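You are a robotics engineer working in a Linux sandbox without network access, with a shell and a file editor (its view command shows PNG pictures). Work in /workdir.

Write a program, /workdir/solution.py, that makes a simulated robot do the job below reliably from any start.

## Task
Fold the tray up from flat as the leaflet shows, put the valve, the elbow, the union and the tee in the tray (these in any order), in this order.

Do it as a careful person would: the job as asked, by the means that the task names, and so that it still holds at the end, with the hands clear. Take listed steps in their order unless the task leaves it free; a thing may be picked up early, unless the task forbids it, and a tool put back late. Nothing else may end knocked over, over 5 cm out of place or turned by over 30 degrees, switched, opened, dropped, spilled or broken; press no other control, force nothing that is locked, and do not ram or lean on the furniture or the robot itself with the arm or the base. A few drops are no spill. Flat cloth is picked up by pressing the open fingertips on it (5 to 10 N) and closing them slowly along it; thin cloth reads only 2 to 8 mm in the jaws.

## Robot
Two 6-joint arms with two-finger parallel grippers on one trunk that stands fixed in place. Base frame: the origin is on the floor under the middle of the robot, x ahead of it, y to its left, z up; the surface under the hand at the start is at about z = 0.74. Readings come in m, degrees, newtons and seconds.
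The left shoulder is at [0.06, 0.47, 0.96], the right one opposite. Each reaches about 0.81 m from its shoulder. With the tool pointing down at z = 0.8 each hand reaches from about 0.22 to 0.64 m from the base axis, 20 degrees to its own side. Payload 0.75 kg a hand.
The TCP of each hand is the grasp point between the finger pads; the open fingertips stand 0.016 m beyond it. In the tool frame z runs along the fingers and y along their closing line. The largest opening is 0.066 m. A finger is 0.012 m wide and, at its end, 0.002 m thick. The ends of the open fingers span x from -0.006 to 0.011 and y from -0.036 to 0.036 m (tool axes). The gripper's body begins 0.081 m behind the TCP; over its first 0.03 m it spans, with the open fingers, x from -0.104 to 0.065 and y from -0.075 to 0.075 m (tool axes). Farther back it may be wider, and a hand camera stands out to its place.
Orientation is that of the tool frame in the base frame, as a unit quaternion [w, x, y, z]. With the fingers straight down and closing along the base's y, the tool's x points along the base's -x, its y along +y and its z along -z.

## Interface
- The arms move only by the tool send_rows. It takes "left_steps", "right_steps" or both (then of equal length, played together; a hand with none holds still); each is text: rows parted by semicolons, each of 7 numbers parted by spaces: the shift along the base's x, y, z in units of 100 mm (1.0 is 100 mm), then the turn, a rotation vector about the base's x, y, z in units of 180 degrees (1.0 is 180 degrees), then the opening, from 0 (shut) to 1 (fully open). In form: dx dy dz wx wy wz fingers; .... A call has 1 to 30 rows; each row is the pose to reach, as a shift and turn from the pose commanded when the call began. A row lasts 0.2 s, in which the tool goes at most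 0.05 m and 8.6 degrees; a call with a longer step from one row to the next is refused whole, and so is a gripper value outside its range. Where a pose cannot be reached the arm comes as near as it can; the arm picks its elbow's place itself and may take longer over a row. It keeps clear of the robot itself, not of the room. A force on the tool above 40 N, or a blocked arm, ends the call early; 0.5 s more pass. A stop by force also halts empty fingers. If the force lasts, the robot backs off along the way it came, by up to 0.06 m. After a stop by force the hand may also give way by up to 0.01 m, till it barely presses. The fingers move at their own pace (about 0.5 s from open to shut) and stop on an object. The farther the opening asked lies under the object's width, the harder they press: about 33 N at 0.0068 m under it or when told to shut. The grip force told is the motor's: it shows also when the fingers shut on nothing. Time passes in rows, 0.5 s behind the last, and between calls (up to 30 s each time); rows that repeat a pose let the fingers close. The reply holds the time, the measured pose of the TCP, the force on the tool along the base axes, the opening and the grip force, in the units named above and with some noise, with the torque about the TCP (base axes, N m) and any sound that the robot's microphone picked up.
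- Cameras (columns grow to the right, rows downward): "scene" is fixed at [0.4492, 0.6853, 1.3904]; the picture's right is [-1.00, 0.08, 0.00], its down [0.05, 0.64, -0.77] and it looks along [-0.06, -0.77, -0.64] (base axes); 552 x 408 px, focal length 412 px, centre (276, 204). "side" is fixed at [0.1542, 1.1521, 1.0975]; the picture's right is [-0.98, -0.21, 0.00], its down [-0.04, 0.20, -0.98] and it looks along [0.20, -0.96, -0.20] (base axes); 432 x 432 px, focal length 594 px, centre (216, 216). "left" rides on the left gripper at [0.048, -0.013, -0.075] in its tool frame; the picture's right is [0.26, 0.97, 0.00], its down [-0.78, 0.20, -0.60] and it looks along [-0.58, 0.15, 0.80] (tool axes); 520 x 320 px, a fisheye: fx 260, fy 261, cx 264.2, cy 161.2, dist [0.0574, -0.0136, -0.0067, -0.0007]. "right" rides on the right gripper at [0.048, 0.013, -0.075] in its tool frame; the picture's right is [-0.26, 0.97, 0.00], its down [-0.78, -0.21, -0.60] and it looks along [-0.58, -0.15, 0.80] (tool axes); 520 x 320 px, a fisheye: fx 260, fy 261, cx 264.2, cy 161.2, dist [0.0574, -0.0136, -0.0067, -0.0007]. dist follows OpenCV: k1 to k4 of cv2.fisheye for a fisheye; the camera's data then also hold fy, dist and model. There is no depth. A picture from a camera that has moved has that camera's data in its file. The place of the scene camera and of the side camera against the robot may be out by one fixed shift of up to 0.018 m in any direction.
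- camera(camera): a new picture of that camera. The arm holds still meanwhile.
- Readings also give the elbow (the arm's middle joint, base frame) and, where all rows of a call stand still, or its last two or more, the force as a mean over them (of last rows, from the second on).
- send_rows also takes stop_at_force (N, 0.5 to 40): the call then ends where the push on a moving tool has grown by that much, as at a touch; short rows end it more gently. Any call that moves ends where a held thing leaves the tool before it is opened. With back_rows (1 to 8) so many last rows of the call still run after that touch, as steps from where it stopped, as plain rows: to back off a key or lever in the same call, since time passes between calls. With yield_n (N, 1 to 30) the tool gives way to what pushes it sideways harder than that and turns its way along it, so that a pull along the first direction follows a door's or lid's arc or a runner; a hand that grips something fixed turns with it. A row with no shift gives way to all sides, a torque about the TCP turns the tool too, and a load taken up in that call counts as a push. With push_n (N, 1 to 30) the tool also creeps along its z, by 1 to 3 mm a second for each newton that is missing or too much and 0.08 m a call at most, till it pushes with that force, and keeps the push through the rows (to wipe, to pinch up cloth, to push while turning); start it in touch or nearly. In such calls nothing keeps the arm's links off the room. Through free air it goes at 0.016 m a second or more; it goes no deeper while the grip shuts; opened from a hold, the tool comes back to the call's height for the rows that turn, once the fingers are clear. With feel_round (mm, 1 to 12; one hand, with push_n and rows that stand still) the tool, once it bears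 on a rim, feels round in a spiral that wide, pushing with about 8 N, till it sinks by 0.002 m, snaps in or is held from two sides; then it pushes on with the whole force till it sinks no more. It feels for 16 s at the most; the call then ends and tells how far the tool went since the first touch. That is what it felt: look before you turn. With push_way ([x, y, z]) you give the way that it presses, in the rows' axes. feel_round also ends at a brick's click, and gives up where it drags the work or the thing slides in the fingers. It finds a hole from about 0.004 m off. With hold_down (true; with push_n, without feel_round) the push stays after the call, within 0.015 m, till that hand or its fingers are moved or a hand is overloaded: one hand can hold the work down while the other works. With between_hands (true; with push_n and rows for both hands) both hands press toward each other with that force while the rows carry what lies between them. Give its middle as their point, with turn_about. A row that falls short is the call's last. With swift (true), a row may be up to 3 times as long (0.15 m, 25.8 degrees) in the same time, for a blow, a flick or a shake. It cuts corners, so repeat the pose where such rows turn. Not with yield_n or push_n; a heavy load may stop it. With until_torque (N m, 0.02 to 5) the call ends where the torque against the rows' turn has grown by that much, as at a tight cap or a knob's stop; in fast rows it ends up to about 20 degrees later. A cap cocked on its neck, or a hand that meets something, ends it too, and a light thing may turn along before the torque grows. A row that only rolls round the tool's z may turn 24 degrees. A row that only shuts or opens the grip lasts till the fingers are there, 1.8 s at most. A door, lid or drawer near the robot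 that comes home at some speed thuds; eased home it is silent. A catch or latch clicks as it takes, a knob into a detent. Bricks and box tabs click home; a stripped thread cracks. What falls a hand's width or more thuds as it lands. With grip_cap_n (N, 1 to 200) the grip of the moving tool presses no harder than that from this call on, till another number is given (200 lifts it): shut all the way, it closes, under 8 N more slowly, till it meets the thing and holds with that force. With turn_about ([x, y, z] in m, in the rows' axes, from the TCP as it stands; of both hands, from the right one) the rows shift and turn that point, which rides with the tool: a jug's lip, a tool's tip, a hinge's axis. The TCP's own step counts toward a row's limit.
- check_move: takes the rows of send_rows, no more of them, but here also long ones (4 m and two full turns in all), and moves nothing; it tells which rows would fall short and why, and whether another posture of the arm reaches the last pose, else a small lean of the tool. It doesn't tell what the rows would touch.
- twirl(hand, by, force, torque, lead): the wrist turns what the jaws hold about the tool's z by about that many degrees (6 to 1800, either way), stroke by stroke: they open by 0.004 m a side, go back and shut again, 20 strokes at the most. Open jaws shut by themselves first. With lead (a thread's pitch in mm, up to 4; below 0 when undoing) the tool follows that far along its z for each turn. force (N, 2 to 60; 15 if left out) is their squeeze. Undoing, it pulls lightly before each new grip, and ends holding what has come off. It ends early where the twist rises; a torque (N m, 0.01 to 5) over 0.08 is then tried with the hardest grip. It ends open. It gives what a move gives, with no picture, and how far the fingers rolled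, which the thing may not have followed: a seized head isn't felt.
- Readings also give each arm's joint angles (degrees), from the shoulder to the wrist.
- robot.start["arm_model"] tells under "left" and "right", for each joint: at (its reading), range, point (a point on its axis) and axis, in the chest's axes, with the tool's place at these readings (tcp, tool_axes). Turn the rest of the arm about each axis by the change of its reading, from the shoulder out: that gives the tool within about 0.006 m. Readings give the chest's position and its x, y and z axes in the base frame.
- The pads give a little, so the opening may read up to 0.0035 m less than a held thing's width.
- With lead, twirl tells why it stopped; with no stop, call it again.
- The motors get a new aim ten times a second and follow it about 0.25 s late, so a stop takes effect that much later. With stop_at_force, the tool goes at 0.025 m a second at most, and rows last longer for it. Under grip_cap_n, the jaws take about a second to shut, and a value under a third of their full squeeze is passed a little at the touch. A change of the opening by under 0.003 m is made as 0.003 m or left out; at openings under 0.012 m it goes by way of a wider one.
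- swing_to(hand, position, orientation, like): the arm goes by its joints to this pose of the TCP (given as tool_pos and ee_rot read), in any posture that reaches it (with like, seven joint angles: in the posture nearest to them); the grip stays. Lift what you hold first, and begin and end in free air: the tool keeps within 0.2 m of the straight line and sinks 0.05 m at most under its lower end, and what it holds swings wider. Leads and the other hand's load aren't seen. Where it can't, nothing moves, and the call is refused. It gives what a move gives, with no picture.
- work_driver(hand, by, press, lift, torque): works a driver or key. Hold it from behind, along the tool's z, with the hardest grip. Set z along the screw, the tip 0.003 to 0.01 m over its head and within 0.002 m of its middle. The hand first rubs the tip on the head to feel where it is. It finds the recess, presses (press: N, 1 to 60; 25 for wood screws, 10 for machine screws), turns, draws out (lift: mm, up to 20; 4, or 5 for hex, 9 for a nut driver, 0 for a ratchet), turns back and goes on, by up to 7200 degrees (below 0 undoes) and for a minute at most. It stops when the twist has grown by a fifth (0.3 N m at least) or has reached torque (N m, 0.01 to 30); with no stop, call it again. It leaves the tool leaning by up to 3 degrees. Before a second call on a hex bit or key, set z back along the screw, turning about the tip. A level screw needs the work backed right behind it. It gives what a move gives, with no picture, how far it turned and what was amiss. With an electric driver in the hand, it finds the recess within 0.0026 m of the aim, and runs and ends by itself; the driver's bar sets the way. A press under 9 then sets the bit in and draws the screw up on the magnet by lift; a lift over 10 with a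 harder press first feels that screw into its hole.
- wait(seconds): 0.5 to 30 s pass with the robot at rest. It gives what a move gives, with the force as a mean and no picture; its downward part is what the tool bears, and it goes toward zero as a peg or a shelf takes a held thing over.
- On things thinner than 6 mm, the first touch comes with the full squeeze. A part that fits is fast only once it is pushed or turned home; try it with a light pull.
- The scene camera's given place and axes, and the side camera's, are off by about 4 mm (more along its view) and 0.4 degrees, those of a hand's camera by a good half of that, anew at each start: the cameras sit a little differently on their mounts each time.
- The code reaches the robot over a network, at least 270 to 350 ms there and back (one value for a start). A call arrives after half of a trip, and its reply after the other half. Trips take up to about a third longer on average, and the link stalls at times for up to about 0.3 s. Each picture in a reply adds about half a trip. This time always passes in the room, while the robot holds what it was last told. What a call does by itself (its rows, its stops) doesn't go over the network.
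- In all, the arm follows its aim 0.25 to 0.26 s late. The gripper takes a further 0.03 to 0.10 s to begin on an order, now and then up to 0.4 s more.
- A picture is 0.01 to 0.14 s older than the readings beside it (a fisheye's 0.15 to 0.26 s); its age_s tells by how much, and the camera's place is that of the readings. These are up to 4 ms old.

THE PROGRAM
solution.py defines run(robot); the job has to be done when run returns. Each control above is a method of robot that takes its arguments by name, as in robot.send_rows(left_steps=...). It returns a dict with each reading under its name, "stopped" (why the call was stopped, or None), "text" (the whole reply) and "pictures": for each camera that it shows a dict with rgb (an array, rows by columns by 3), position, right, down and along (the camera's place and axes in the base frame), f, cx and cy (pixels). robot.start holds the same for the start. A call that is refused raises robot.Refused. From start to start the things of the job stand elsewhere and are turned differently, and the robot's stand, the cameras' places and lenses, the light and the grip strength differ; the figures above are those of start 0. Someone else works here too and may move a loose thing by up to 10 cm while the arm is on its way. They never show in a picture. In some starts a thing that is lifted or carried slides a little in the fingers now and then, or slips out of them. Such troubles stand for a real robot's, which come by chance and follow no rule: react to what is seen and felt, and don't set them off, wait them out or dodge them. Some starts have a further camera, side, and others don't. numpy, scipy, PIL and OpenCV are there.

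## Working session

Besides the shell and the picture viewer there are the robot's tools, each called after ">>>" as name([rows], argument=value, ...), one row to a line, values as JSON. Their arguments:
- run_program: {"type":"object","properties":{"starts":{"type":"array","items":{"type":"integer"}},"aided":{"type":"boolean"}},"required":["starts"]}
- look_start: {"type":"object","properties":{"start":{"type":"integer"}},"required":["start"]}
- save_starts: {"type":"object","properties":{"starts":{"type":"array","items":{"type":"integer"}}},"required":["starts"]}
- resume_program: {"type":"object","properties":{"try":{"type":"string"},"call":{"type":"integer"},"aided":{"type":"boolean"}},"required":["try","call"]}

Start 0 reads:
time: 0.0
left_tool_pos: [0.3347, 0.1132, 0.989]
left_ee_rot: [-0.007, 0.002, 1.0, 0.009]
left_wrist_force: [0.4, -0.3, 0.0]
left_wrist_torque: [0.02, 0.02, 0.0]
left_opening: 0.0659
left_finger_force: 0.0
left_joint angles: [52.4, 19.6, 0.0, 76.9, 0.0, 84.8, 52.1]
left_elbow: [0.1559, 0.3461, 1.223]
right_tool_pos: [0.3258, -0.1375, 1.0545]
right_ee_rot: [-0.007, -0.002, 1.0, -0.009]
right_wrist_force: [-0.1, 0.4, 0.1]
right_wrist_torque: [0.03, 0.0, 0.0]
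right_opening: 0.0659
right_finger_force: 0.0
right_joint angles: [51.4, 14.1, 0.0, 72.6, 0.0, 94.7, 51.1]
right_elbow: [0.1419, -0.3681, 1.2371]
chest position: [0.0, -0.0, 0.9599]
chest axes: [[1.0, 0.0, 0.0], [0.0, 1.0, 0.0], [0.0, 0.0, 1.0]]
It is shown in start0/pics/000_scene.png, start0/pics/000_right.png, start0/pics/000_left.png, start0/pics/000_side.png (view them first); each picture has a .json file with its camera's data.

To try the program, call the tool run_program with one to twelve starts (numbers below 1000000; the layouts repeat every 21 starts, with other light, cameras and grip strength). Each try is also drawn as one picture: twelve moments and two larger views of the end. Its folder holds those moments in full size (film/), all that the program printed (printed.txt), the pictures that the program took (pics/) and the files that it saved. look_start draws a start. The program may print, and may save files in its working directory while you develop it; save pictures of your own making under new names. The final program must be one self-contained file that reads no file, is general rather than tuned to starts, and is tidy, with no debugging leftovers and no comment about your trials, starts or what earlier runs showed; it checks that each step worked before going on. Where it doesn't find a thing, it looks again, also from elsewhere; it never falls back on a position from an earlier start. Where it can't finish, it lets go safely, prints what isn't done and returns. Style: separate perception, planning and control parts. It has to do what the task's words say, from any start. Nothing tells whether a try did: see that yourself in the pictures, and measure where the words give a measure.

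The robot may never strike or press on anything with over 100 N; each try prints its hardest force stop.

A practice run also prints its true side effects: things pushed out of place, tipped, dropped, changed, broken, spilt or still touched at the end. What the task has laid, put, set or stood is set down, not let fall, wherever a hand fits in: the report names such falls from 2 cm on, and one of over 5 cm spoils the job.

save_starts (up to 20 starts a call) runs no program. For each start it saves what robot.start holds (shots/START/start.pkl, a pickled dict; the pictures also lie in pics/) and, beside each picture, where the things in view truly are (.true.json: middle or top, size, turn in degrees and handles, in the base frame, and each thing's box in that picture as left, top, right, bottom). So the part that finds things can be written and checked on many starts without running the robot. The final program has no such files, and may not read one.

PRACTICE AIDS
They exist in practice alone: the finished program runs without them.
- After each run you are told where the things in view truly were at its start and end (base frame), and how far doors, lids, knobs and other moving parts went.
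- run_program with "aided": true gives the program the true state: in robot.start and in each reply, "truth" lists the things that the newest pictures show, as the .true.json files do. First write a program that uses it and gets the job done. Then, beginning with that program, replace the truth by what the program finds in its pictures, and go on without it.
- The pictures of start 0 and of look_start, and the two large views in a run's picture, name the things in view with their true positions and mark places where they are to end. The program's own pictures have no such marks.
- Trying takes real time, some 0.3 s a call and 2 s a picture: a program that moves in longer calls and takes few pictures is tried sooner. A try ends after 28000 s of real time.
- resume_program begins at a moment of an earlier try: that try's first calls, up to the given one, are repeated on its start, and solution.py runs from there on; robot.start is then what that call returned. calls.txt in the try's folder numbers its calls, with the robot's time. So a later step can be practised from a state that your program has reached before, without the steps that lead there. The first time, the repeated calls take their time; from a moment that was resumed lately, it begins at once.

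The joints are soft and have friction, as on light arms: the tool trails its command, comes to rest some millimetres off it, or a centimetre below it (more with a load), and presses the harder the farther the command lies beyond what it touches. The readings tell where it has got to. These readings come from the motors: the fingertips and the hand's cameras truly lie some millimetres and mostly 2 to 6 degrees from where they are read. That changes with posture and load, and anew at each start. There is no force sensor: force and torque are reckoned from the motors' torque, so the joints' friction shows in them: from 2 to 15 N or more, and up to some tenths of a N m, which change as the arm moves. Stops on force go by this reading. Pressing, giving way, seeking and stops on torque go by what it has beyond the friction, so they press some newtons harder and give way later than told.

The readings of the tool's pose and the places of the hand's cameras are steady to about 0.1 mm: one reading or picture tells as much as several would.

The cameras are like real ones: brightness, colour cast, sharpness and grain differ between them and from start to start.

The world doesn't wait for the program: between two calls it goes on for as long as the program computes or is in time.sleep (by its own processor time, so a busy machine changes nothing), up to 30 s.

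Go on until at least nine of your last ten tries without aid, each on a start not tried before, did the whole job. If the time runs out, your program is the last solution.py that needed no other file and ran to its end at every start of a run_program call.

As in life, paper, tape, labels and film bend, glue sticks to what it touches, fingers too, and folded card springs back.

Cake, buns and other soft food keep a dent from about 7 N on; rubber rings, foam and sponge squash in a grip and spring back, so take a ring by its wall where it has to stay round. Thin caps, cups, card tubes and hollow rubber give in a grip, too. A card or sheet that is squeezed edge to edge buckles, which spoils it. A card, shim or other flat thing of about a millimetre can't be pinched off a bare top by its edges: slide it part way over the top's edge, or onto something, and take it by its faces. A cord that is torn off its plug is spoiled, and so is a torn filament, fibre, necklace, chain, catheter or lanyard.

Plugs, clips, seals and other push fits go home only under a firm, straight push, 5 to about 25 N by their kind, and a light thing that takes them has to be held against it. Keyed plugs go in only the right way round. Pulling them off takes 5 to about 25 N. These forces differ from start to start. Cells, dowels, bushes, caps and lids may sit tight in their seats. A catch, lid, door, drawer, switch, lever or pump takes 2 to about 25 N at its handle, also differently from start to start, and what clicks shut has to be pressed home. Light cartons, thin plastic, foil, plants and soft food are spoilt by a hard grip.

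```bash
cd /workdir; ls -laR . | head -50; cat start0/pics/*.json; nproc; free -g; python3 -V
```

```text
.:
total 16
drwxr-xr-x  4 agent agent 4096 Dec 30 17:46 .
drwxr-xr-x 22 root  root  4096 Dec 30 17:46 ..
drwxr-xr-x  2 agent agent 4096 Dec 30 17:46 pics
drwxr-xr-x  3 agent agent 4096 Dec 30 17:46 start0

./pics:
total 8
drwxr-xr-x 2 agent agent 4096 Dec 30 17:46 .
drwxr-xr-x 4 agent agent 4096 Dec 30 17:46 ..

./start0:
total 12
drwxr-xr-x 3 agent agent 4096 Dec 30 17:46 .
drwxr-xr-x 4 agent agent 4096 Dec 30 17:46 ..
drwxr-xr-x 2 agent agent 4096 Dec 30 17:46 pics

./start0/pics:
total 1204
drwxr-xr-x 2 agent agent   4096 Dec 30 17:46 .
drwxr-xr-x 3 agent agent   4096 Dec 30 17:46 ..
-rw-r--r-- 1 agent agent    275 Jan  1  1970 000_left.json
-rw-r--r-- 1 agent agent 271201 Jan  1  1970 000_left.png
-rw-r--r-- 1 agent agent    277 Jan  1  1970 000_right.json
-rw-r--r-- 1 agent agent 232065 Jan  1  1970 000_right.png
-rw-r--r-- 1 agent agent    196 Jan  1  1970 000_scene.json
-rw-r--r-- 1 agent agent 376283 Jan  1  1970 000_scene.png
-rw-r--r-- 1 agent agent    196 Jan  1  1970 000_side.json
-rw-r--r-- 1 agent agent 320672 Jan  1  1970 000_side.png
{"position": [0.2876, 0.0994, 1.0642], "right": [-0.251, 0.9678, 0.0205], "down": [0.7843, 0.1909, 0.5903], "along": [0.5673, 0.1643, -0.8069], "f": 260.0, "cx": 264.2, "cy": 161.2, "fy": 261.0, "dist": [0.0574, -0.0136, -0.0067, -0.0007], "model": "fisheye", "age_s": 0.208}{"position": [0.2791, -0.1231, 1.1288], "right": [0.2521, 0.9675, -0.0202], "down": [0.7843, -0.1922, 0.59], "along": [0.5669, -0.1645, -0.8072], "f": 260.0, "cx": 264.2, "cy": 161.2, "fy": 261.0, "dist": [0.0574, -0.0136, -0.0067, -0.0007], "model": "fisheye", "age_s": 0.178}{"position": [0.4492, 0.6853, 1.3904], "right": [-0.9965, 0.0833, 0.0], "down":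 [0.0532, 0.6371, -0.769], "along": [-0.064, -0.7663, -0.6393], "f": 411.8, "cx": 276.0, "cy": 204.0, "age_s": 0.104}{"position": [0.1542, 1.1521, 1.0975], "right": [-0.9781, -0.2082, 0.0], "down": [-0.042, 0.1971, -0.9795], "along": [0.204, -0.958, -0.2015], "f": 593.5, "cx": 216.0, "cy": 216.0, "age_s": 0.119}2
               total        used        free      shared  buff/cache   available
Mem:               3           0           3           0           0           3
Swap:              0           0           0
Python 3.13.15
```

View /workdir/start0/pics/000_scene.png

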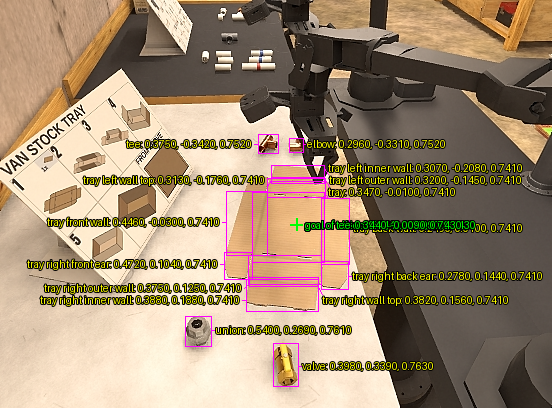

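View /workdir/start0/pics/000_right.png

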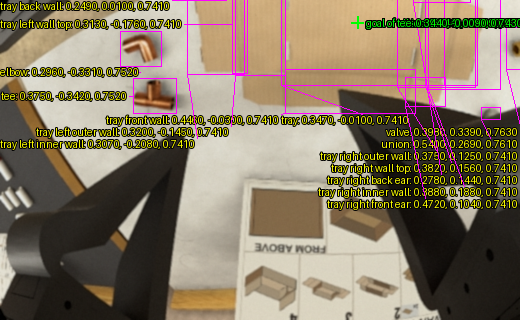

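View /workdir/start0/pics/000_left.png

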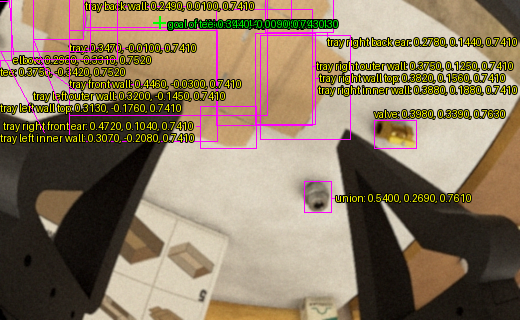

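View /workdir/start0/pics/000_side.png

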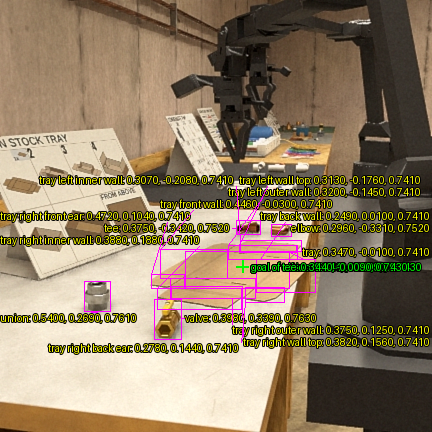

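>>> save_starts(starts=[0,1,2,3,4,5,6,7,8,9,10,11,12,13,14,15,16,17,18,19])

```text
shots/0: start.pkl, pics/000_scene.true.json, pics/000_right.true.json, pics/000_left.true.json, pics/000_side.true.json
shots/1: start.pkl, pics/000_scene.true.json, pics/000_right.true.json, pics/000_left.true.json, pics/000_side.true.json
shots/2: start.pkl, pics/000_scene.true.json, pics/000_right.true.json, pics/000_left.true.json, pics/000_side.true.json
shots/3: start.pkl, pics/000_scene.true.json, pics/000_right.true.json, pics/000_left.true.json, pics/000_side.true.json
shots/4: start.pkl, pics/000_scene.true.json, pics/000_right.true.json, pics/000_left.true.json, pics/000_side.true.json
shots/5: start.pkl, pics/000_scene.true.json, pics/000_right.true.json, pics/000_left.true.json, pics/000_side.true.json
shots/6: start.pkl, pics/000_scene.true.json, pics/000_right.true.json, pics/000_left.true.json, pics/000_side.true.json
shots/7: start.pkl, pics/000_scene.true.json, pics/000_right.true.json, pics/000_left.true.json, pics/000_side.true.json
shots/8: start.pkl, pics/000_scene.true.json, pics/000_right.true.json, pics/000_left.true.json, pics/000_side.true.json
shots/9: start.pkl, pics/000_scene.true.json, pics/000_right.true.json, pics/000_left.true.json, pics/000_side.true.json
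shots/10: start.pkl, pics/000_scene.true.json, pics/000_right.true.json, pics/000_left.true.json, pics/000_side.true.json
shots/11: start.pkl, pics/000_scene.true.json, pics/000_right.true.json, pics/000_left.true.json, pics/000_side.true.json
shots/12: start.pkl, pics/000_scene.true.json, pics/000_right.true.json, pics/000_left.true.json, pics/000_side.true.json
shots/13: start.pkl, pics/000_scene.true.json, pics/000_right.true.json, pics/000_left.true.json, pics/000_side.true.json
shots/14: start.pkl, pics/000_scene.true.json, pics/000_right.true.json, pics/000_left.true.json, pics/000_side.true.json
shots/15: start.pkl, pics/000_scene.true.json, pics/000_right.true.json, pics/000_left.true.json, pics/000_side.true.json
shots/16: start.pkl, pics/000_scene.true.json, pics/000_right.true.json, pics/000_left.true.json, pics/000_side.true.json
shots/17: start.pkl, pics/000_scene.true.json, pics/000_right.true.json, pics/000_left.true.json, pics/000_side.true.json
shots/18: start.pkl, pics/000_scene.true.json, pics/000_right.true.json, pics/000_left.true.json, pics/000_side.true.json
shots/19: start.pkl, pics/000_scene.true.json, pics/000_right.true.json, pics/000_left.true.json, pics/000_side.true.json
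```

```bash
cd /workdir; ls shots/0 shots/0/pics; cat shots/0/pics/000_scene.true.json; python3 -c "
import pickle
d=pickle.load(open('shots/0/start.pkl','rb'))
for k,v in d.items():
    if k=='pictures':
        for c,p in v.items(): print(c,{a:(b if a!='rgb' else b.shape) for a,b in p.items()})
    else: print(k,repr(v))
"; pip list 2>/dev/null
```

```text
shots/0:
pics
start.pkl

shots/0/pics:
000_left.json
000_left.png
000_left.true.json
000_right.json
000_right.png
000_right.true.json
000_scene.json
000_scene.png
000_scene.true.json
000_side.json
000_side.png
000_side.true.json
{"time_s": 0.0, "things": [{"name": "tray", "centre": [0.347, -0.01, 0.741], "size": [0.216, 0.143, 0.003], "yaw": 78.0, "tilt": 0, "foot_top_z": [0.74, 0.743], "box": [252, 192, 324, 262]}, {"name": "valve", "centre": [0.398, 0.339, 0.763], "size": [0.054, 0.031, 0.046], "yaw": 95.0, "tilt": 0, "foot_top_z": [0.74, 0.786], "box": [273, 343, 298, 386]}, {"name": "tray inside", "top": [0.344, -0.009, 0.743], "size": [0.172, 0.116], "yaw": 78.0}, {"name": "elbow", "centre": [0.296, -0.331, 0.752], "size": [0.045, 0.045, 0.024], "yaw": -92.0, "tilt": 0, "foot_top_z": [0.74, 0.764], "box": [289, 138, 303, 152]}, {"name": "union", "centre": [0.54, 0.269, 0.761], "size": [0.041, 0.041, 0.043], "yaw": 174.0, "tilt": 0, "foot_top_z": [0.74, 0.783], "box": [185, 316, 211, 346]}, {"name": "tee", "centre": [0.375, -0.342, 0.752], "size": [0.066, 0.045, 0.024], "yaw": 66.0, "tilt": 0, "foot_top_z": [0.74, 0.764], "box": [258, 134, 278, 153]}, {"name": "tray right outer wall", "centre": [0.375, 0.125, 0.741], "moves": "turns", "axis": [0.98, -0.2, 0.0], "pivot": [0.369, 0.096, 0.741], "now": 0.0, "shut_open": [90.0, 0.0], "box": [248, 255, 321, 284]}, {"name": "tray right wall top", "centre": [0.382, 0.156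, 0.741], "moves": "turns", "axis": [0.98, -0.2, 0.0], "pivot": [0.381, 0.153, 0.741], "now": 0.0, "shut_open": [90.0, 0.0], "box": [249, 277, 318, 286]}, {"name": "tray right back ear", "centre": [0.278, 0.144, 0.741], "handles": [[0.287, 0.17, 0.741]], "moves": "turns", "axis": [0.98, -0.2, 0.0], "pivot": [0.269, 0.113, 0.741], "now": 0.0, "shut_open": [90.0, 0.0], "box": [321, 261, 348, 289]}, {"name": "tray right inner wall", "centre": [0.388, 0.188, 0.741], "handles": [[0.392, 0.208, 0.741]], "moves": "turns", "axis": [0.98, -0.2, 0.0], "pivot": [0.382, 0.16, 0.741], "now": 0.0, "shut_open": [90.0, 0.0], "box": [246, 279, 318, 311]}, {"name": "tray back wall", "centre": [0.249, 0.01, 0.741], "moves": "turns", "axis": [0.2, 0.98, 0.0], "pivot": [0.277, 0.004, 0.741], "now": -0.0, "shut_open": [90.0, 0.0], "box": [321, 198, 349, 264]}, {"name": "tray right front ear", "centre": [0.472, 0.104, 0.741], "handles": [[0.474, 0.132, 0.741]], "moves": "turns", "axis": [0.98, -0.2, 0.0], "pivot": [0.468, 0.072, 0.741], "now": 0.0, "shut_open": [90.0, 0.0], "box": [224, 252, 252, 279]}, {"name": "tray front wall", "centre": [0.446, -0.03, 0.741], "moves": "turns", "axis": [-0.2, -0.98, 0.0], "pivot": [0.418, -0.024, 0.741], "now": 0.0, "shut_open": [90.0, 0.0], "box": [226, 191, 267, 255]}, {"name": "tray left outer wall", "centre": [0.32, -0.145, 0.741], "moves": "turns", "axis": [-0.98, 0.2, 0.0], "pivot": [0.326, -0.116, 0.741], "now": 0.0, "shut_open": [90.0, 0.0], "box": [267, 178, 325, 197]}, {"name": "tray left wall top", "centre": [0.313, -0.176, 0.741], "moves": "turns", "axis": [-0.98, 0.2, 0.0], "pivot": [0.314, -0.173, 0.741], "now": 0.0, "shut_open": [90.0, 0.0], "box": [271, 177, 324, 183]}, {"name": "tray left inner wall", "centre": [0.307, -0.208, 0.741], "handles":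 [[0.303, -0.228, 0.741]], "moves": "turns", "axis": [-0.98, 0.2, 0.0], "pivot": [0.313, -0.18, 0.741], "now": 0.0, "shut_open": [90.0, 0.0], "box": [271, 165, 324, 181]}]}stopped None
text 'time: 0.0\nleft_tool_pos: [0.3347, 0.1132, 0.989]\nleft_ee_rot: [-0.007, 0.002, 1.0, 0.009]\nleft_wrist_force: [0.4, -0.3, 0.0]\nleft_wrist_torque: [0.02, 0.02, 0.0]\nleft_opening: 0.0659\nleft_finger_force: 0.0\nleft_joint angles: [52.4, 19.6, 0.0, 76.9, 0.0, 84.8, 52.1]\nleft_elbow: [0.1559, 0.3461, 1.223]\nright_tool_pos: [0.3258, -0.1375, 1.0545]\nright_ee_rot: [-0.007, -0.002, 1.0, -0.009]\nright_wrist_force: [-0.1, 0.4, 0.1]\nright_wrist_torque: [0.03, 0.0, 0.0]\nright_opening: 0.0659\nright_finger_force: 0.0\nright_joint angles: [51.4, 14.1, 0.0, 72.6, 0.0, 94.7, 51.1]\nright_elbow: [0.1419, -0.3681, 1.2371]\nchest position: [0.0, -0.0, 0.9599]\nchest axes: [[1.0, 0.0, 0.0], [0.0, 1.0, 0.0], [0.0, 0.0, 1.0]]'
time 0.0
left_tool_pos [0.3347, 0.1132, 0.989]
left_ee_rot [-0.007, 0.002, 1.0, 0.009]
left_wrist_force [0.4, -0.3, 0.0]
left_wrist_torque [0.02, 0.02, 0.0]
left_opening 0.0659
left_finger_force 0.0
left_joint angles [52.4, 19.6, 0.0, 76.9, 0.0, 84.8, 52.1]
left_elbow [0.1559, 0.3461, 1.223]
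right_tool_pos [0.3258, -0.1375, 1.0545]
right_ee_rot [-0.007, -0.002, 1.0, -0.009]
right_wrist_force [-0.1, 0.4, 0.1]
right_wrist_torque [0.03, 0.0, 0.0]
right_opening 0.0659
right_finger_force 0.0
right_joint angles [51.4, 14.1, 0.0, 72.6, 0.0, 94.7, 51.1]
right_elbow [0.1419, -0.3681, 1.2371]
chest position [0.0, -0.0, 0.9599]
chest axes [[1.0, 0.0, 0.0], [0.0, 1.0, 0.0], [0.0, 0.0, 1.0]]
scene {'position': array([0.4492, 0.6853, 1.3904]), 'right': array([-0.9965,  0.0833,  0.    ]), 'down': array([ 0.0532,  0.6371, -0.769 ]), 'along': array([-0.064 , -0.7663, -0.6393]), 'f': 411.8, 'cx': 276.0, 'cy': 204.0, 'age_s': 0.104, 'rgb': (408, 552, 3)}
right {'position': array([ 0.2791, -0.1231,  1.1288]), 'right': array([ 0.2521,  0.9675, -0.0202]), 'down': array([ 0.7843, -0.1922,  0.59  ]), 'along': array([ 0.5669, -0.1645, -0.8072]), 'f': 260.0, 'cx': 264.2, 'cy': 161.2, 'fy': 261.0, 'dist': array([ 0.0574, -0.0136, -0.0067, -0.0007]), 'model': 'fisheye', 'age_s': 0.178, 'rgb': (320, 520, 3)}
left {'position': array([0.2876, 0.0994, 1.0642]), 'right': array([-0.251 ,  0.9678,  0.0205]), 'down': array([0.7843, 0.1909, 0.5903]), 'along': array([ 0.5673,  0.1643, -0.8069]), 'f': 260.0, 'cx': 264.2, 'cy': 161.2, 'fy': 261.0, 'dist': array([ 0.0574, -0.0136, -0.0067, -0.0007]), 'model': 'fisheye', 'age_s': 0.208, 'rgb': (320, 520, 3)}
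side {'position': array([0.1542, 1.1521, 1.0975]), 'right': array([-0.9781, -0.2082,  0.    ]), 'down': array([-0.042 ,  0.1971, -0.9795]), 'along': array([ 0.204 , -0.958 , -0.2015]), 'f': 593.5, 'cx': 216.0, 'cy': 216.0, 'age_s': 0.119, 'rgb': (432, 432, 3)}
arm_model {'left': {'at': [52.43, 19.6, 0.0, 76.89, 0.01, 84.81, 52.13], 'range': [[-175.0, 175.0], [-104.0, 70.0], [0.0, 0.0], [2.0, 178.0], [-175.0, 175.0], [-105.0, 126.0], [-175.0, 175.0]], 'point': [[0.06, 0.47, -0.048], [0.06, 0.47, 0.0], [0.06, 0.47, 0.0], [0.1556, 0.3458, 0.2626], [0.2767, 0.1883, 0.24], [0.3373, 0.1095, 0.2287], [0.3359, 0.1114, 0.124]], 'axis': [[0.0, 0.0, -1.0], [0.7926, 0.6097, 0.0], [0.0, 0.0, 0.0], [0.7926, 0.6097, 0.0], [-0.6058, 0.7875, 0.1131], [0.7926, 0.6098, -0.0002], [0.014, -0.0179, 0.9997]], 'slides': [False, False, False, False, False, False, False], 'tcp': [0.3346, 0.1131, 0.029], 'tool_axes': [[-0.9999, 0.0043, 0.0133], [0.0045, 0.9998, 0.0179], [-0.0132, 0.0179, -0.9998]]}, 'right': {'at': [51.36, 14.06, 0.0, 72.57, 0.02, 94.65, 51.08], 'range': [[-175.0, 175.0], [-104.0, 70.0], [0.0, 0.0], [2.0, 178.0], [-175.0, 175.0], [-105.0, 126.0], [-175.0, 175.0]], 'point': [[0.06, -0.47, -0.048], [0.06, -0.47, 0.0], [0.06, -0.47, 0.0], [0.1416, -0.3679, 0.2765], [0.2663, -0.212, 0.2883], [0.3286, -0.134, 0.2942], [0.3271, -0.1358, 0.1895]], 'axis': [[0.0, 0.0, 1.0], [-0.7811, 0.6244, 0.0], [0.0, 0.0, 0.0], [-0.7811, 0.6244, 0.0], [0.6233, 0.7797, 0.0588], [-0.7811, 0.6244, 0.0003], [-0.0142, -0.0173, -0.9998]], 'slides': [False, False, False, False, False, False, False], 'tcp': [0.3258, -0.1375, 0.0945], 'tool_axes': [[-0.9999, -0.0041, 0.0134], [-0.0043, 0.9998, -0.0172], [-0.0134, -0.0173, -0.9998]]}}
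```

>>> save_starts(starts=[20])

```text
shots/20: start.pkl, pics/000_scene.true.json, pics/000_right.true.json, pics/000_left.true.json, pics/000_side.true.json
```

```bash
cd /workdir; mkdir -p v; python3 -c "
import numpy,scipy,cv2,PIL; print(numpy.__version__,scipy.__version__,cv2.__version__,PIL.__version__)
import pickle,json
for s in range(21):
    d=pickle.load(open(f'shots/{s}/start.pkl','rb'))
    t=json.load(open(f'shots/{s}/pics/000_scene.true.json'))['things']
    print(s,list(d['pictures']),d['pictures']['scene']['position'],d['arm_model']['left']['point'][0], d['chest position'])
    for x in t:
        if 'size' in x: print('    ',x['name'],x.get('centre',x.get('top')),x['size'],x['yaw'],x.get('tilt'))
import numpy as np
ims=[pickle.load(open(f'shots/{s}/start.pkl','rb'))['pictures']['scene']['rgb'] for s in range(21)]
print([i.shape for i in ims])
"; which gcc g++ cc; python3 -c "import mujoco"; python3 -c "import matplotlib"; python3 -c "import torch"; python3 -c "import sklearn"
```

```text
2.3.5 1.16.1 4.12.0 12.3.0
0 ['scene', 'right', 'left', 'side'] [0.4492 0.6853 1.3904] [0.06, 0.47, -0.048] [0.0, -0.0, 0.9599]
     tray [0.347, -0.01, 0.741] [0.216, 0.143, 0.003] 78.0 0
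     valve [0.398, 0.339, 0.763] [0.054, 0.031, 0.046] 95.0 0
     tray inside [0.344, -0.009, 0.743] [0.172, 0.116] 78.0 None
     elbow [0.296, -0.331, 0.752] [0.045, 0.045, 0.024] -92.0 0
     union [0.54, 0.269, 0.761] [0.041, 0.041, 0.043] 174.0 0
     tee [0.375, -0.342, 0.752] [0.066, 0.045, 0.024] 66.0 0
1 ['scene', 'right', 'left', 'side'] [0.7808 0.271  1.6121] [0.06, 0.47, -0.048] [0.0003, 0.0, 0.9601]
     tray [0.444, -0.136, 0.741] [0.216, 0.143, 0.003] -132.0 0
     valve [0.58, 0.286, 0.763] [0.054, 0.031, 0.046] -173.0 0
     tray inside [0.447, -0.139, 0.743] [0.172, 0.116] -132.0 None
     elbow [0.56, -0.376, 0.752] [0.045, 0.045, 0.024] 56.0 0
     union [0.318, 0.222, 0.761] [0.041, 0.041, 0.043] -171.0 0
     tee [0.361, -0.433, 0.752] [0.066, 0.045, 0.024] 59.0 0
2 ['scene', 'right', 'left', 'side'] [ 0.2497 -0.5897  1.422 ] [0.06, 0.47, -0.048] [-0.0001, 0.0001, 0.96]
     tray [0.385, 0.141, 0.741] [0.216, 0.143, 0.003] -104.0 0
     valve [0.298, 0.373, 0.763] [0.054, 0.031, 0.046] 86.0 0
     tray inside [0.389, 0.14, 0.743] [0.172, 0.116] -104.0 None
     elbow [0.528, -0.099, 0.752] [0.045, 0.045, 0.024] -163.0 0
     union [0.361, 0.44, 0.761] [0.041, 0.041, 0.043] 0.0 0
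     tee [0.4, -0.205, 0.752] [0.066, 0.045, 0.024] -149.0 0
3 ['scene', 'right', 'left', 'side'] [ 0.4109 -0.7629  1.4375] [0.06, 0.47, -0.048] [0.0002, -0.0001, 0.9599]
     tray [0.465, -0.084, 0.741] [0.216, 0.143, 0.003] 107.0 0
     valve [0.371, 0.282, 0.763] [0.054, 0.031, 0.046] -162.0 0
     tray inside [0.461, -0.085, 0.743] [0.172, 0.116] 107.0 None
     elbow [0.64, -0.14, 0.752] [0.045, 0.045, 0.024] 32.0 1
     union [0.593, 0.177, 0.761] [0.041, 0.041, 0.043] 52.0 0
     tee [0.578, -0.396, 0.752] [0.066, 0.045, 0.024] -18.0 0
4 ['scene', 'right', 'left', 'side'] [0.7024 0.7575 1.4547] [0.06, 0.47, -0.048] [-0.0, -0.0001, 0.96]
     tray [0.412, 0.15, 0.741] [0.216, 0.143, 0.003] -104.0 0
     valve [0.475, 0.457, 0.763] [0.054, 0.031, 0.046] -64.0 0
     tray inside [0.416, 0.149, 0.743] [0.172, 0.116] -104.0 None
     elbow [0.362, -0.356, 0.752] [0.045, 0.045, 0.024] 163.0 0
     union [0.289, 0.365, 0.761] [0.041, 0.041, 0.043] -18.0 0
     tee [0.469, -0.212, 0.752] [0.066, 0.045, 0.024] 156.0 0
     leaflet [0.711, 0.139, 0.873] [0.42, 0.193, 0.265] -82.0 0
5 ['scene', 'right', 'left', 'side'] [ 0.1186 -0.4639  1.5064] [0.06, 0.47, -0.048] [-0.0001, 0.0, 0.9601]
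     tray [0.438, 0.024, 0.741] [0.216, 0.143, 0.003] -111.0 0
     valve [0.306, 0.411, 0.763] [0.054, 0.031, 0.046] -74.0 0
     tray inside [0.441, 0.023, 0.743] [0.172, 0.116] -111.0 None
     elbow [0.582, -0.112, 0.752] [0.045, 0.045, 0.024] 0.0 0
     union [0.409, 0.475, 0.761] [0.041, 0.041, 0.043] -121.0 0
     tee [0.377, -0.267, 0.752] [0.066, 0.045, 0.024] 93.0 0
6 ['scene', 'right', 'left', 'side'] [0.2393 0.6984 1.3587] [0.06, 0.47, -0.0481] [-0.0002, -0.0001, 0.9599]
     tray [0.351, -0.131, 0.741] [0.216, 0.143, 0.003] 108.0 0
     valve [0.586, 0.136, 0.763] [0.054, 0.031, 0.046] 15.0 0
     tray inside [0.347, -0.133, 0.743] [0.172, 0.116] 108.0 None
     elbow [0.58, -0.31, 0.752] [0.045, 0.045, 0.024] 21.0 0
     union [0.4, 0.298, 0.761] [0.041, 0.041, 0.043] 16.0 0
     tee [0.582, -0.122, 0.752] [0.066, 0.045, 0.024] 71.0 0
7 ['scene', 'right', 'left', 'side'] [0.6407 0.5578 1.5826] [0.06, 0.47, -0.048] [0.0, -0.0002, 0.9599]
     tray [0.373, 0.007, 0.741] [0.216, 0.143, 0.003] -58.0 0
     valve [0.307, 0.362, 0.763] [0.054, 0.031, 0.046] -48.0 0
     tray inside [0.377, 0.009, 0.743] [0.172, 0.116] -58.0 None
     elbow [0.538, -0.241, 0.752] [0.045, 0.045, 0.024] 2.0 0
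     union [0.597, 0.125, 0.761] [0.041, 0.041, 0.043] -27.0 0
     tee [0.443, -0.309, 0.752] [0.066, 0.045, 0.024] -108.0 0
8 ['scene', 'right', 'left', 'side'] [0.3664 0.7366 1.3455] [0.06, 0.47, -0.048] [0.0, -0.0001, 0.9602]
     tray [0.496, -0.022, 0.741] [0.216, 0.143, 0.003] 92.0 0
     valve [0.562, 0.345, 0.763] [0.054, 0.031, 0.046] -73.0 0
     tray inside [0.492, -0.022, 0.743] [0.172, 0.116] 92.0 None
     elbow [0.33, -0.147, 0.752] [0.045, 0.045, 0.024] -138.0 0
     union [0.618, 0.25, 0.761] [0.041, 0.041, 0.043] -134.0 0
     tee [0.48, -0.312, 0.752] [0.066, 0.045, 0.024] 106.0 0
9 ['scene', 'right', 'left', 'side'] [0.2253 0.6461 1.3545] [0.06, 0.47, -0.0481] [0.0001, 0.0001, 0.96]
     tray [0.465, -0.133, 0.741] [0.216, 0.143, 0.003] 108.0 0
     valve [0.413, 0.275, 0.763] [0.054, 0.031, 0.046] 178.0 0
     tray inside [0.461, -0.134, 0.743] [0.172, 0.116] 108.0 None
     elbow [0.671, -0.313, 0.752] [0.045, 0.045, 0.024] -35.0 0
     union [0.508, 0.21, 0.761] [0.041, 0.041, 0.043] -128.0 0
     tee [0.622, -0.456, 0.752] [0.066, 0.045, 0.024] 107.0 0
10 ['scene', 'right', 'left', 'side'] [0.2585 0.8501 1.7196] [0.06, 0.47, -0.0481] [0.0, -0.0001, 0.9601]
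     tray [0.454, 0.073, 0.741] [0.216, 0.143, 0.003] -116.0 0
     valve [0.285, 0.246, 0.763] [0.054, 0.031, 0.046] -19.0 0
     tray inside [0.458, 0.071, 0.743] [0.172, 0.116] -116.0 None
     elbow [0.431, -0.284, 0.752] [0.045, 0.045, 0.024] 96.0 0
     union [0.644, 0.218, 0.761] [0.041, 0.041, 0.043] -176.0 0
     tee [0.597, -0.363, 0.752] [0.066, 0.045, 0.024] -166.0 0
11 ['scene', 'right', 'left', 'side'] [0.453  0.6578 1.3886] [0.06, 0.47, -0.048] [0.0001, -0.0001, 0.96]
     tray [0.471, -0.043, 0.741] [0.216, 0.143, 0.003] -107.0 0
     valve [0.491, 0.27, 0.763] [0.054, 0.031, 0.046] -81.0 0
     tray inside [0.475, -0.044, 0.743] [0.172, 0.116] -107.0 None
     elbow [0.584, -0.354, 0.752] [0.045, 0.045, 0.024] 129.0 0
     union [0.373, 0.227, 0.761] [0.041, 0.041, 0.043] -87.0 0
     tee [0.623, -0.509, 0.752] [0.066, 0.045, 0.024] -25.0 0
12 ['scene', 'right', 'left', 'side'] [ 0.1564 -0.613   1.3568] [0.06, 0.47, -0.048] [0.0, -0.0001, 0.9599]
     tray [0.451, 0.011, 0.741] [0.216, 0.143, 0.003] 113.0 0
     valve [0.437, 0.367, 0.763] [0.054, 0.031, 0.046] 60.0 0
     tray inside [0.448, 0.01, 0.743] [0.172, 0.116] 113.0 None
     elbow [0.578, -0.265, 0.752] [0.045, 0.045, 0.024] 64.0 0
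     union [0.548, 0.408, 0.761] [0.041, 0.041, 0.043] 60.0 0
     tee [0.445, -0.263, 0.752] [0.066, 0.045, 0.024] 79.0 0
13 ['scene', 'right', 'left', 'side'] [0.2337 0.4583 1.618 ] [0.06, 0.47, -0.048] [-0.0001, -0.0001, 0.9599]
     tray [0.427, -0.002, 0.741] [0.216, 0.143, 0.003] -103.0 0
     valve [0.328, 0.368, 0.763] [0.054, 0.031, 0.046] -1.0 0
     tray inside [0.431, -0.003, 0.743] [0.172, 0.116] -103.0 None
     elbow [0.49, -0.365, 0.752] [0.045, 0.045, 0.024] 49.0 0
     union [0.354, 0.26, 0.761] [0.041, 0.041, 0.043] 19.0 0
     tee [0.604, -0.251, 0.752] [0.066, 0.045, 0.024] -9.0 0
14 ['scene', 'right', 'left', 'side'] [0.1778 0.6876 1.3898] [0.06, 0.47, -0.0481] [-0.0002, -0.0001, 0.9602]
     tray [0.513, -0.035, 0.741] [0.216, 0.143, 0.003] 95.0 0
     valve [0.275, -0.095, 0.763] [0.054, 0.031, 0.046] 62.0 0
     tray inside [0.509, -0.035, 0.743] [0.172, 0.116] 95.0 None
     elbow [0.647, -0.405, 0.752] [0.045, 0.045, 0.024] -150.0 0
     union [0.529, 0.268, 0.761] [0.041, 0.041, 0.043] 129.0 0
     tee [0.353, -0.315, 0.752] [0.066, 0.045, 0.024] -171.0 0
15 ['scene', 'right', 'left', 'side'] [0.2016 0.6534 1.4897] [0.06, 0.47, -0.048] [0.0001, 0.0, 0.96]
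     tray [0.412, 0.031, 0.741] [0.216, 0.143, 0.003] -102.0 0
     valve [0.31, 0.335, 0.763] [0.054, 0.031, 0.046] -121.0 0
     tray inside [0.416, 0.03, 0.743] [0.172, 0.116] -102.0 None
     elbow [0.349, -0.275, 0.752] [0.045, 0.045, 0.024] 46.0 0
     union [0.571, 0.056, 0.761] [0.041, 0.041, 0.043] 147.0 0
     tee [0.562, -0.31, 0.752] [0.066, 0.045, 0.024] -40.0 0
16 ['scene', 'right', 'left', 'side'] [0.0732 0.999  1.4833] [0.06, 0.47, -0.0481] [-0.0001, 0.0001, 0.96]
     tray [0.483, 0.057, 0.741] [0.216, 0.143, 0.003] 99.0 0
     valve [0.587, 0.277, 0.763] [0.054, 0.031, 0.046] -88.0 0
     tray inside [0.479, 0.057, 0.743] [0.172, 0.116] 99.0 None
     elbow [0.39, -0.262, 0.752] [0.045, 0.045, 0.024] 51.0 0
     union [0.456, 0.322, 0.761] [0.041, 0.041, 0.043] 34.0 0
     tee [0.521, -0.244, 0.752] [0.066, 0.045, 0.024] 56.0 0
17 ['scene', 'right', 'left', 'side'] [0.1371 0.8269 1.3424] [0.06, 0.47, -0.048] [0.0, -0.0, 0.9599]
     tray [0.391, 0.021, 0.741] [0.216, 0.143, 0.003] -140.0 0
     valve [0.539, 0.38, 0.763] [0.054, 0.031, 0.046] -24.0 0
     tray inside [0.393, 0.018, 0.743] [0.172, 0.116] -140.0 None
     elbow [0.604, -0.142, 0.752] [0.045, 0.045, 0.024] 99.0 0
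     union [0.359, 0.438, 0.761] [0.041, 0.041, 0.043] 34.0 0
     tee [0.319, -0.213, 0.752] [0.066, 0.045, 0.024] 22.0 0
18 ['scene', 'right', 'left', 'side'] [ 0.0037 -0.834   2.2269] [0.06, 0.47, -0.048] [-0.0, 0.0001, 0.9599]
     tray [0.445, 0.061, 0.741] [0.216, 0.143, 0.003] 122.0 0
     valve [0.5, 0.338, 0.763] [0.054, 0.031, 0.046] -4.0 0
     tray inside [0.442, 0.059, 0.743] [0.172, 0.116] 122.0 None
     elbow [0.302, -0.181, 0.752] [0.045, 0.045, 0.024] 168.0 0
     union [0.495, 0.548, 0.761] [0.041, 0.041, 0.043] 45.0 0
     tee [0.578, -0.199, 0.752] [0.066, 0.045, 0.024] 50.0 0
19 ['scene', 'right', 'left', 'side'] [0.7989 0.3779 1.5285] [0.06, 0.47, -0.048] [-0.0001, 0.0, 0.9598]
     tray [0.323, -0.022, 0.741] [0.216, 0.143, 0.003] -74.0 0
     valve [0.391, 0.271, 0.763] [0.054, 0.031, 0.046] -125.0 0
     tray inside [0.326, -0.02, 0.743] [0.172, 0.116] -74.0 None
     elbow [0.377, -0.303, 0.752] [0.045, 0.045, 0.024] -112.0 0
     union [0.312, 0.264, 0.761] [0.041, 0.041, 0.043] 11.0 0
     tee [0.289, -0.319, 0.752] [0.066, 0.045, 0.024] 22.0 0
20 ['scene', 'right', 'left', 'side'] [ 0.8183 -0.5298  1.6112] [0.06, 0.47, -0.0481] [-0.0001, 0.0, 0.9599]
     tray [0.417, -0.125, 0.741] [0.216, 0.143, 0.003] -118.0 0
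     valve [0.681, 0.194, 0.763] [0.054, 0.031, 0.046] 83.0 0
     tray inside [0.42, -0.127, 0.743] [0.172, 0.116] -118.0 None
     elbow [0.367, -0.497, 0.752] [0.045, 0.045, 0.024] -118.0 0
     union [0.302, 0.216, 0.761] [0.041, 0.041, 0.043] 16.0 0
     tee [0.447, -0.361, 0.752] [0.066, 0.045, 0.024] -20.0 0
[(408, 552, 3), (408, 552, 3), (408, 552, 3), (408, 552, 3), (408, 552, 3), (408, 552, 3), (408, 552, 3), (408, 552, 3), (408, 552, 3), (408, 552, 3), (408, 552, 3), (408, 552, 3), (408, 552, 3), (408, 552, 3), (408, 552, 3), (408, 552, 3), (408, 552, 3), (408, 552, 3), (408, 552, 3), (408, 552, 3), (408, 552, 3)]which: no gcc in (/usr/local/sbin:/usr/local/bin:/usr/sbin:/usr/bin:/sbin:/bin)
which: no g++ in (/usr/local/sbin:/usr/local/bin:/usr/sbin:/usr/bin:/sbin:/bin)
which: no cc in (/usr/local/sbin:/usr/local/bin:/usr/sbin:/usr/bin:/sbin:/bin)
Traceback (most recent call last):
  File "<string>", line 1, in <module>
    import matplotlib
ModuleNotFoundError: No module named 'matplotlib'
Traceback (most recent call last):
  File "<string>", line 1, in <module>
    import torch
ModuleNotFoundError: No module named 'torch'
Traceback (most recent call last):
  File "<string>", line 1, in <module>
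    import sklearn
ModuleNotFoundError: No module named 'sklearn'
```

```bash
cd /workdir; cat > mont.py <<'E'
import sys,cv2,numpy as np,pickle
def mont(ims,cols,path,labels=None,scale=1):
    h=max(i.shape[0] for i in ims);w=max(i.shape[1] for i in ims)
    rows=(len(ims)+cols-1)//cols
    M=np.zeros((rows*h,cols*w,3),np.uint8)
    for k,i in enumerate(ims):
        if i.ndim==2:i=np.dstack([i]*3)
        i=np.ascontiguousarray(i).copy()
        if labels: cv2.putText(i,str(labels[k]),(4,16),0,0.55,(255,0,0),2)
        r,c=divmod(k,cols);M[r*h:r*h+i.shape[0],c*w:c*w+i.shape[1]]=i
    if scale!=1:M=cv2.resize(M,None,fx=scale,fy=scale,interpolation=cv2.INTER_CUBIC if scale>1 else cv2.INTER_AREA)
    cv2.imwrite(path,M[...,::-1])
def load(s): return pickle.load(open(f'/workdir/shots/{s}/start.pkl','rb'))
E
python3 -c "
from mont import *
mont([load(s)['pictures']['scene']['rgb'] for s in range(12)],3,'v/a.png',list(range(12)))
mont([load(s)['pictures']['scene']['rgb'] for s in range(12,21)],3,'v/b.png',list(range(12,21)))
mont([load(0)['pictures']['scene']['rgb']],1,'v/c.png',scale=3)
"
```

```text
(no output)
```

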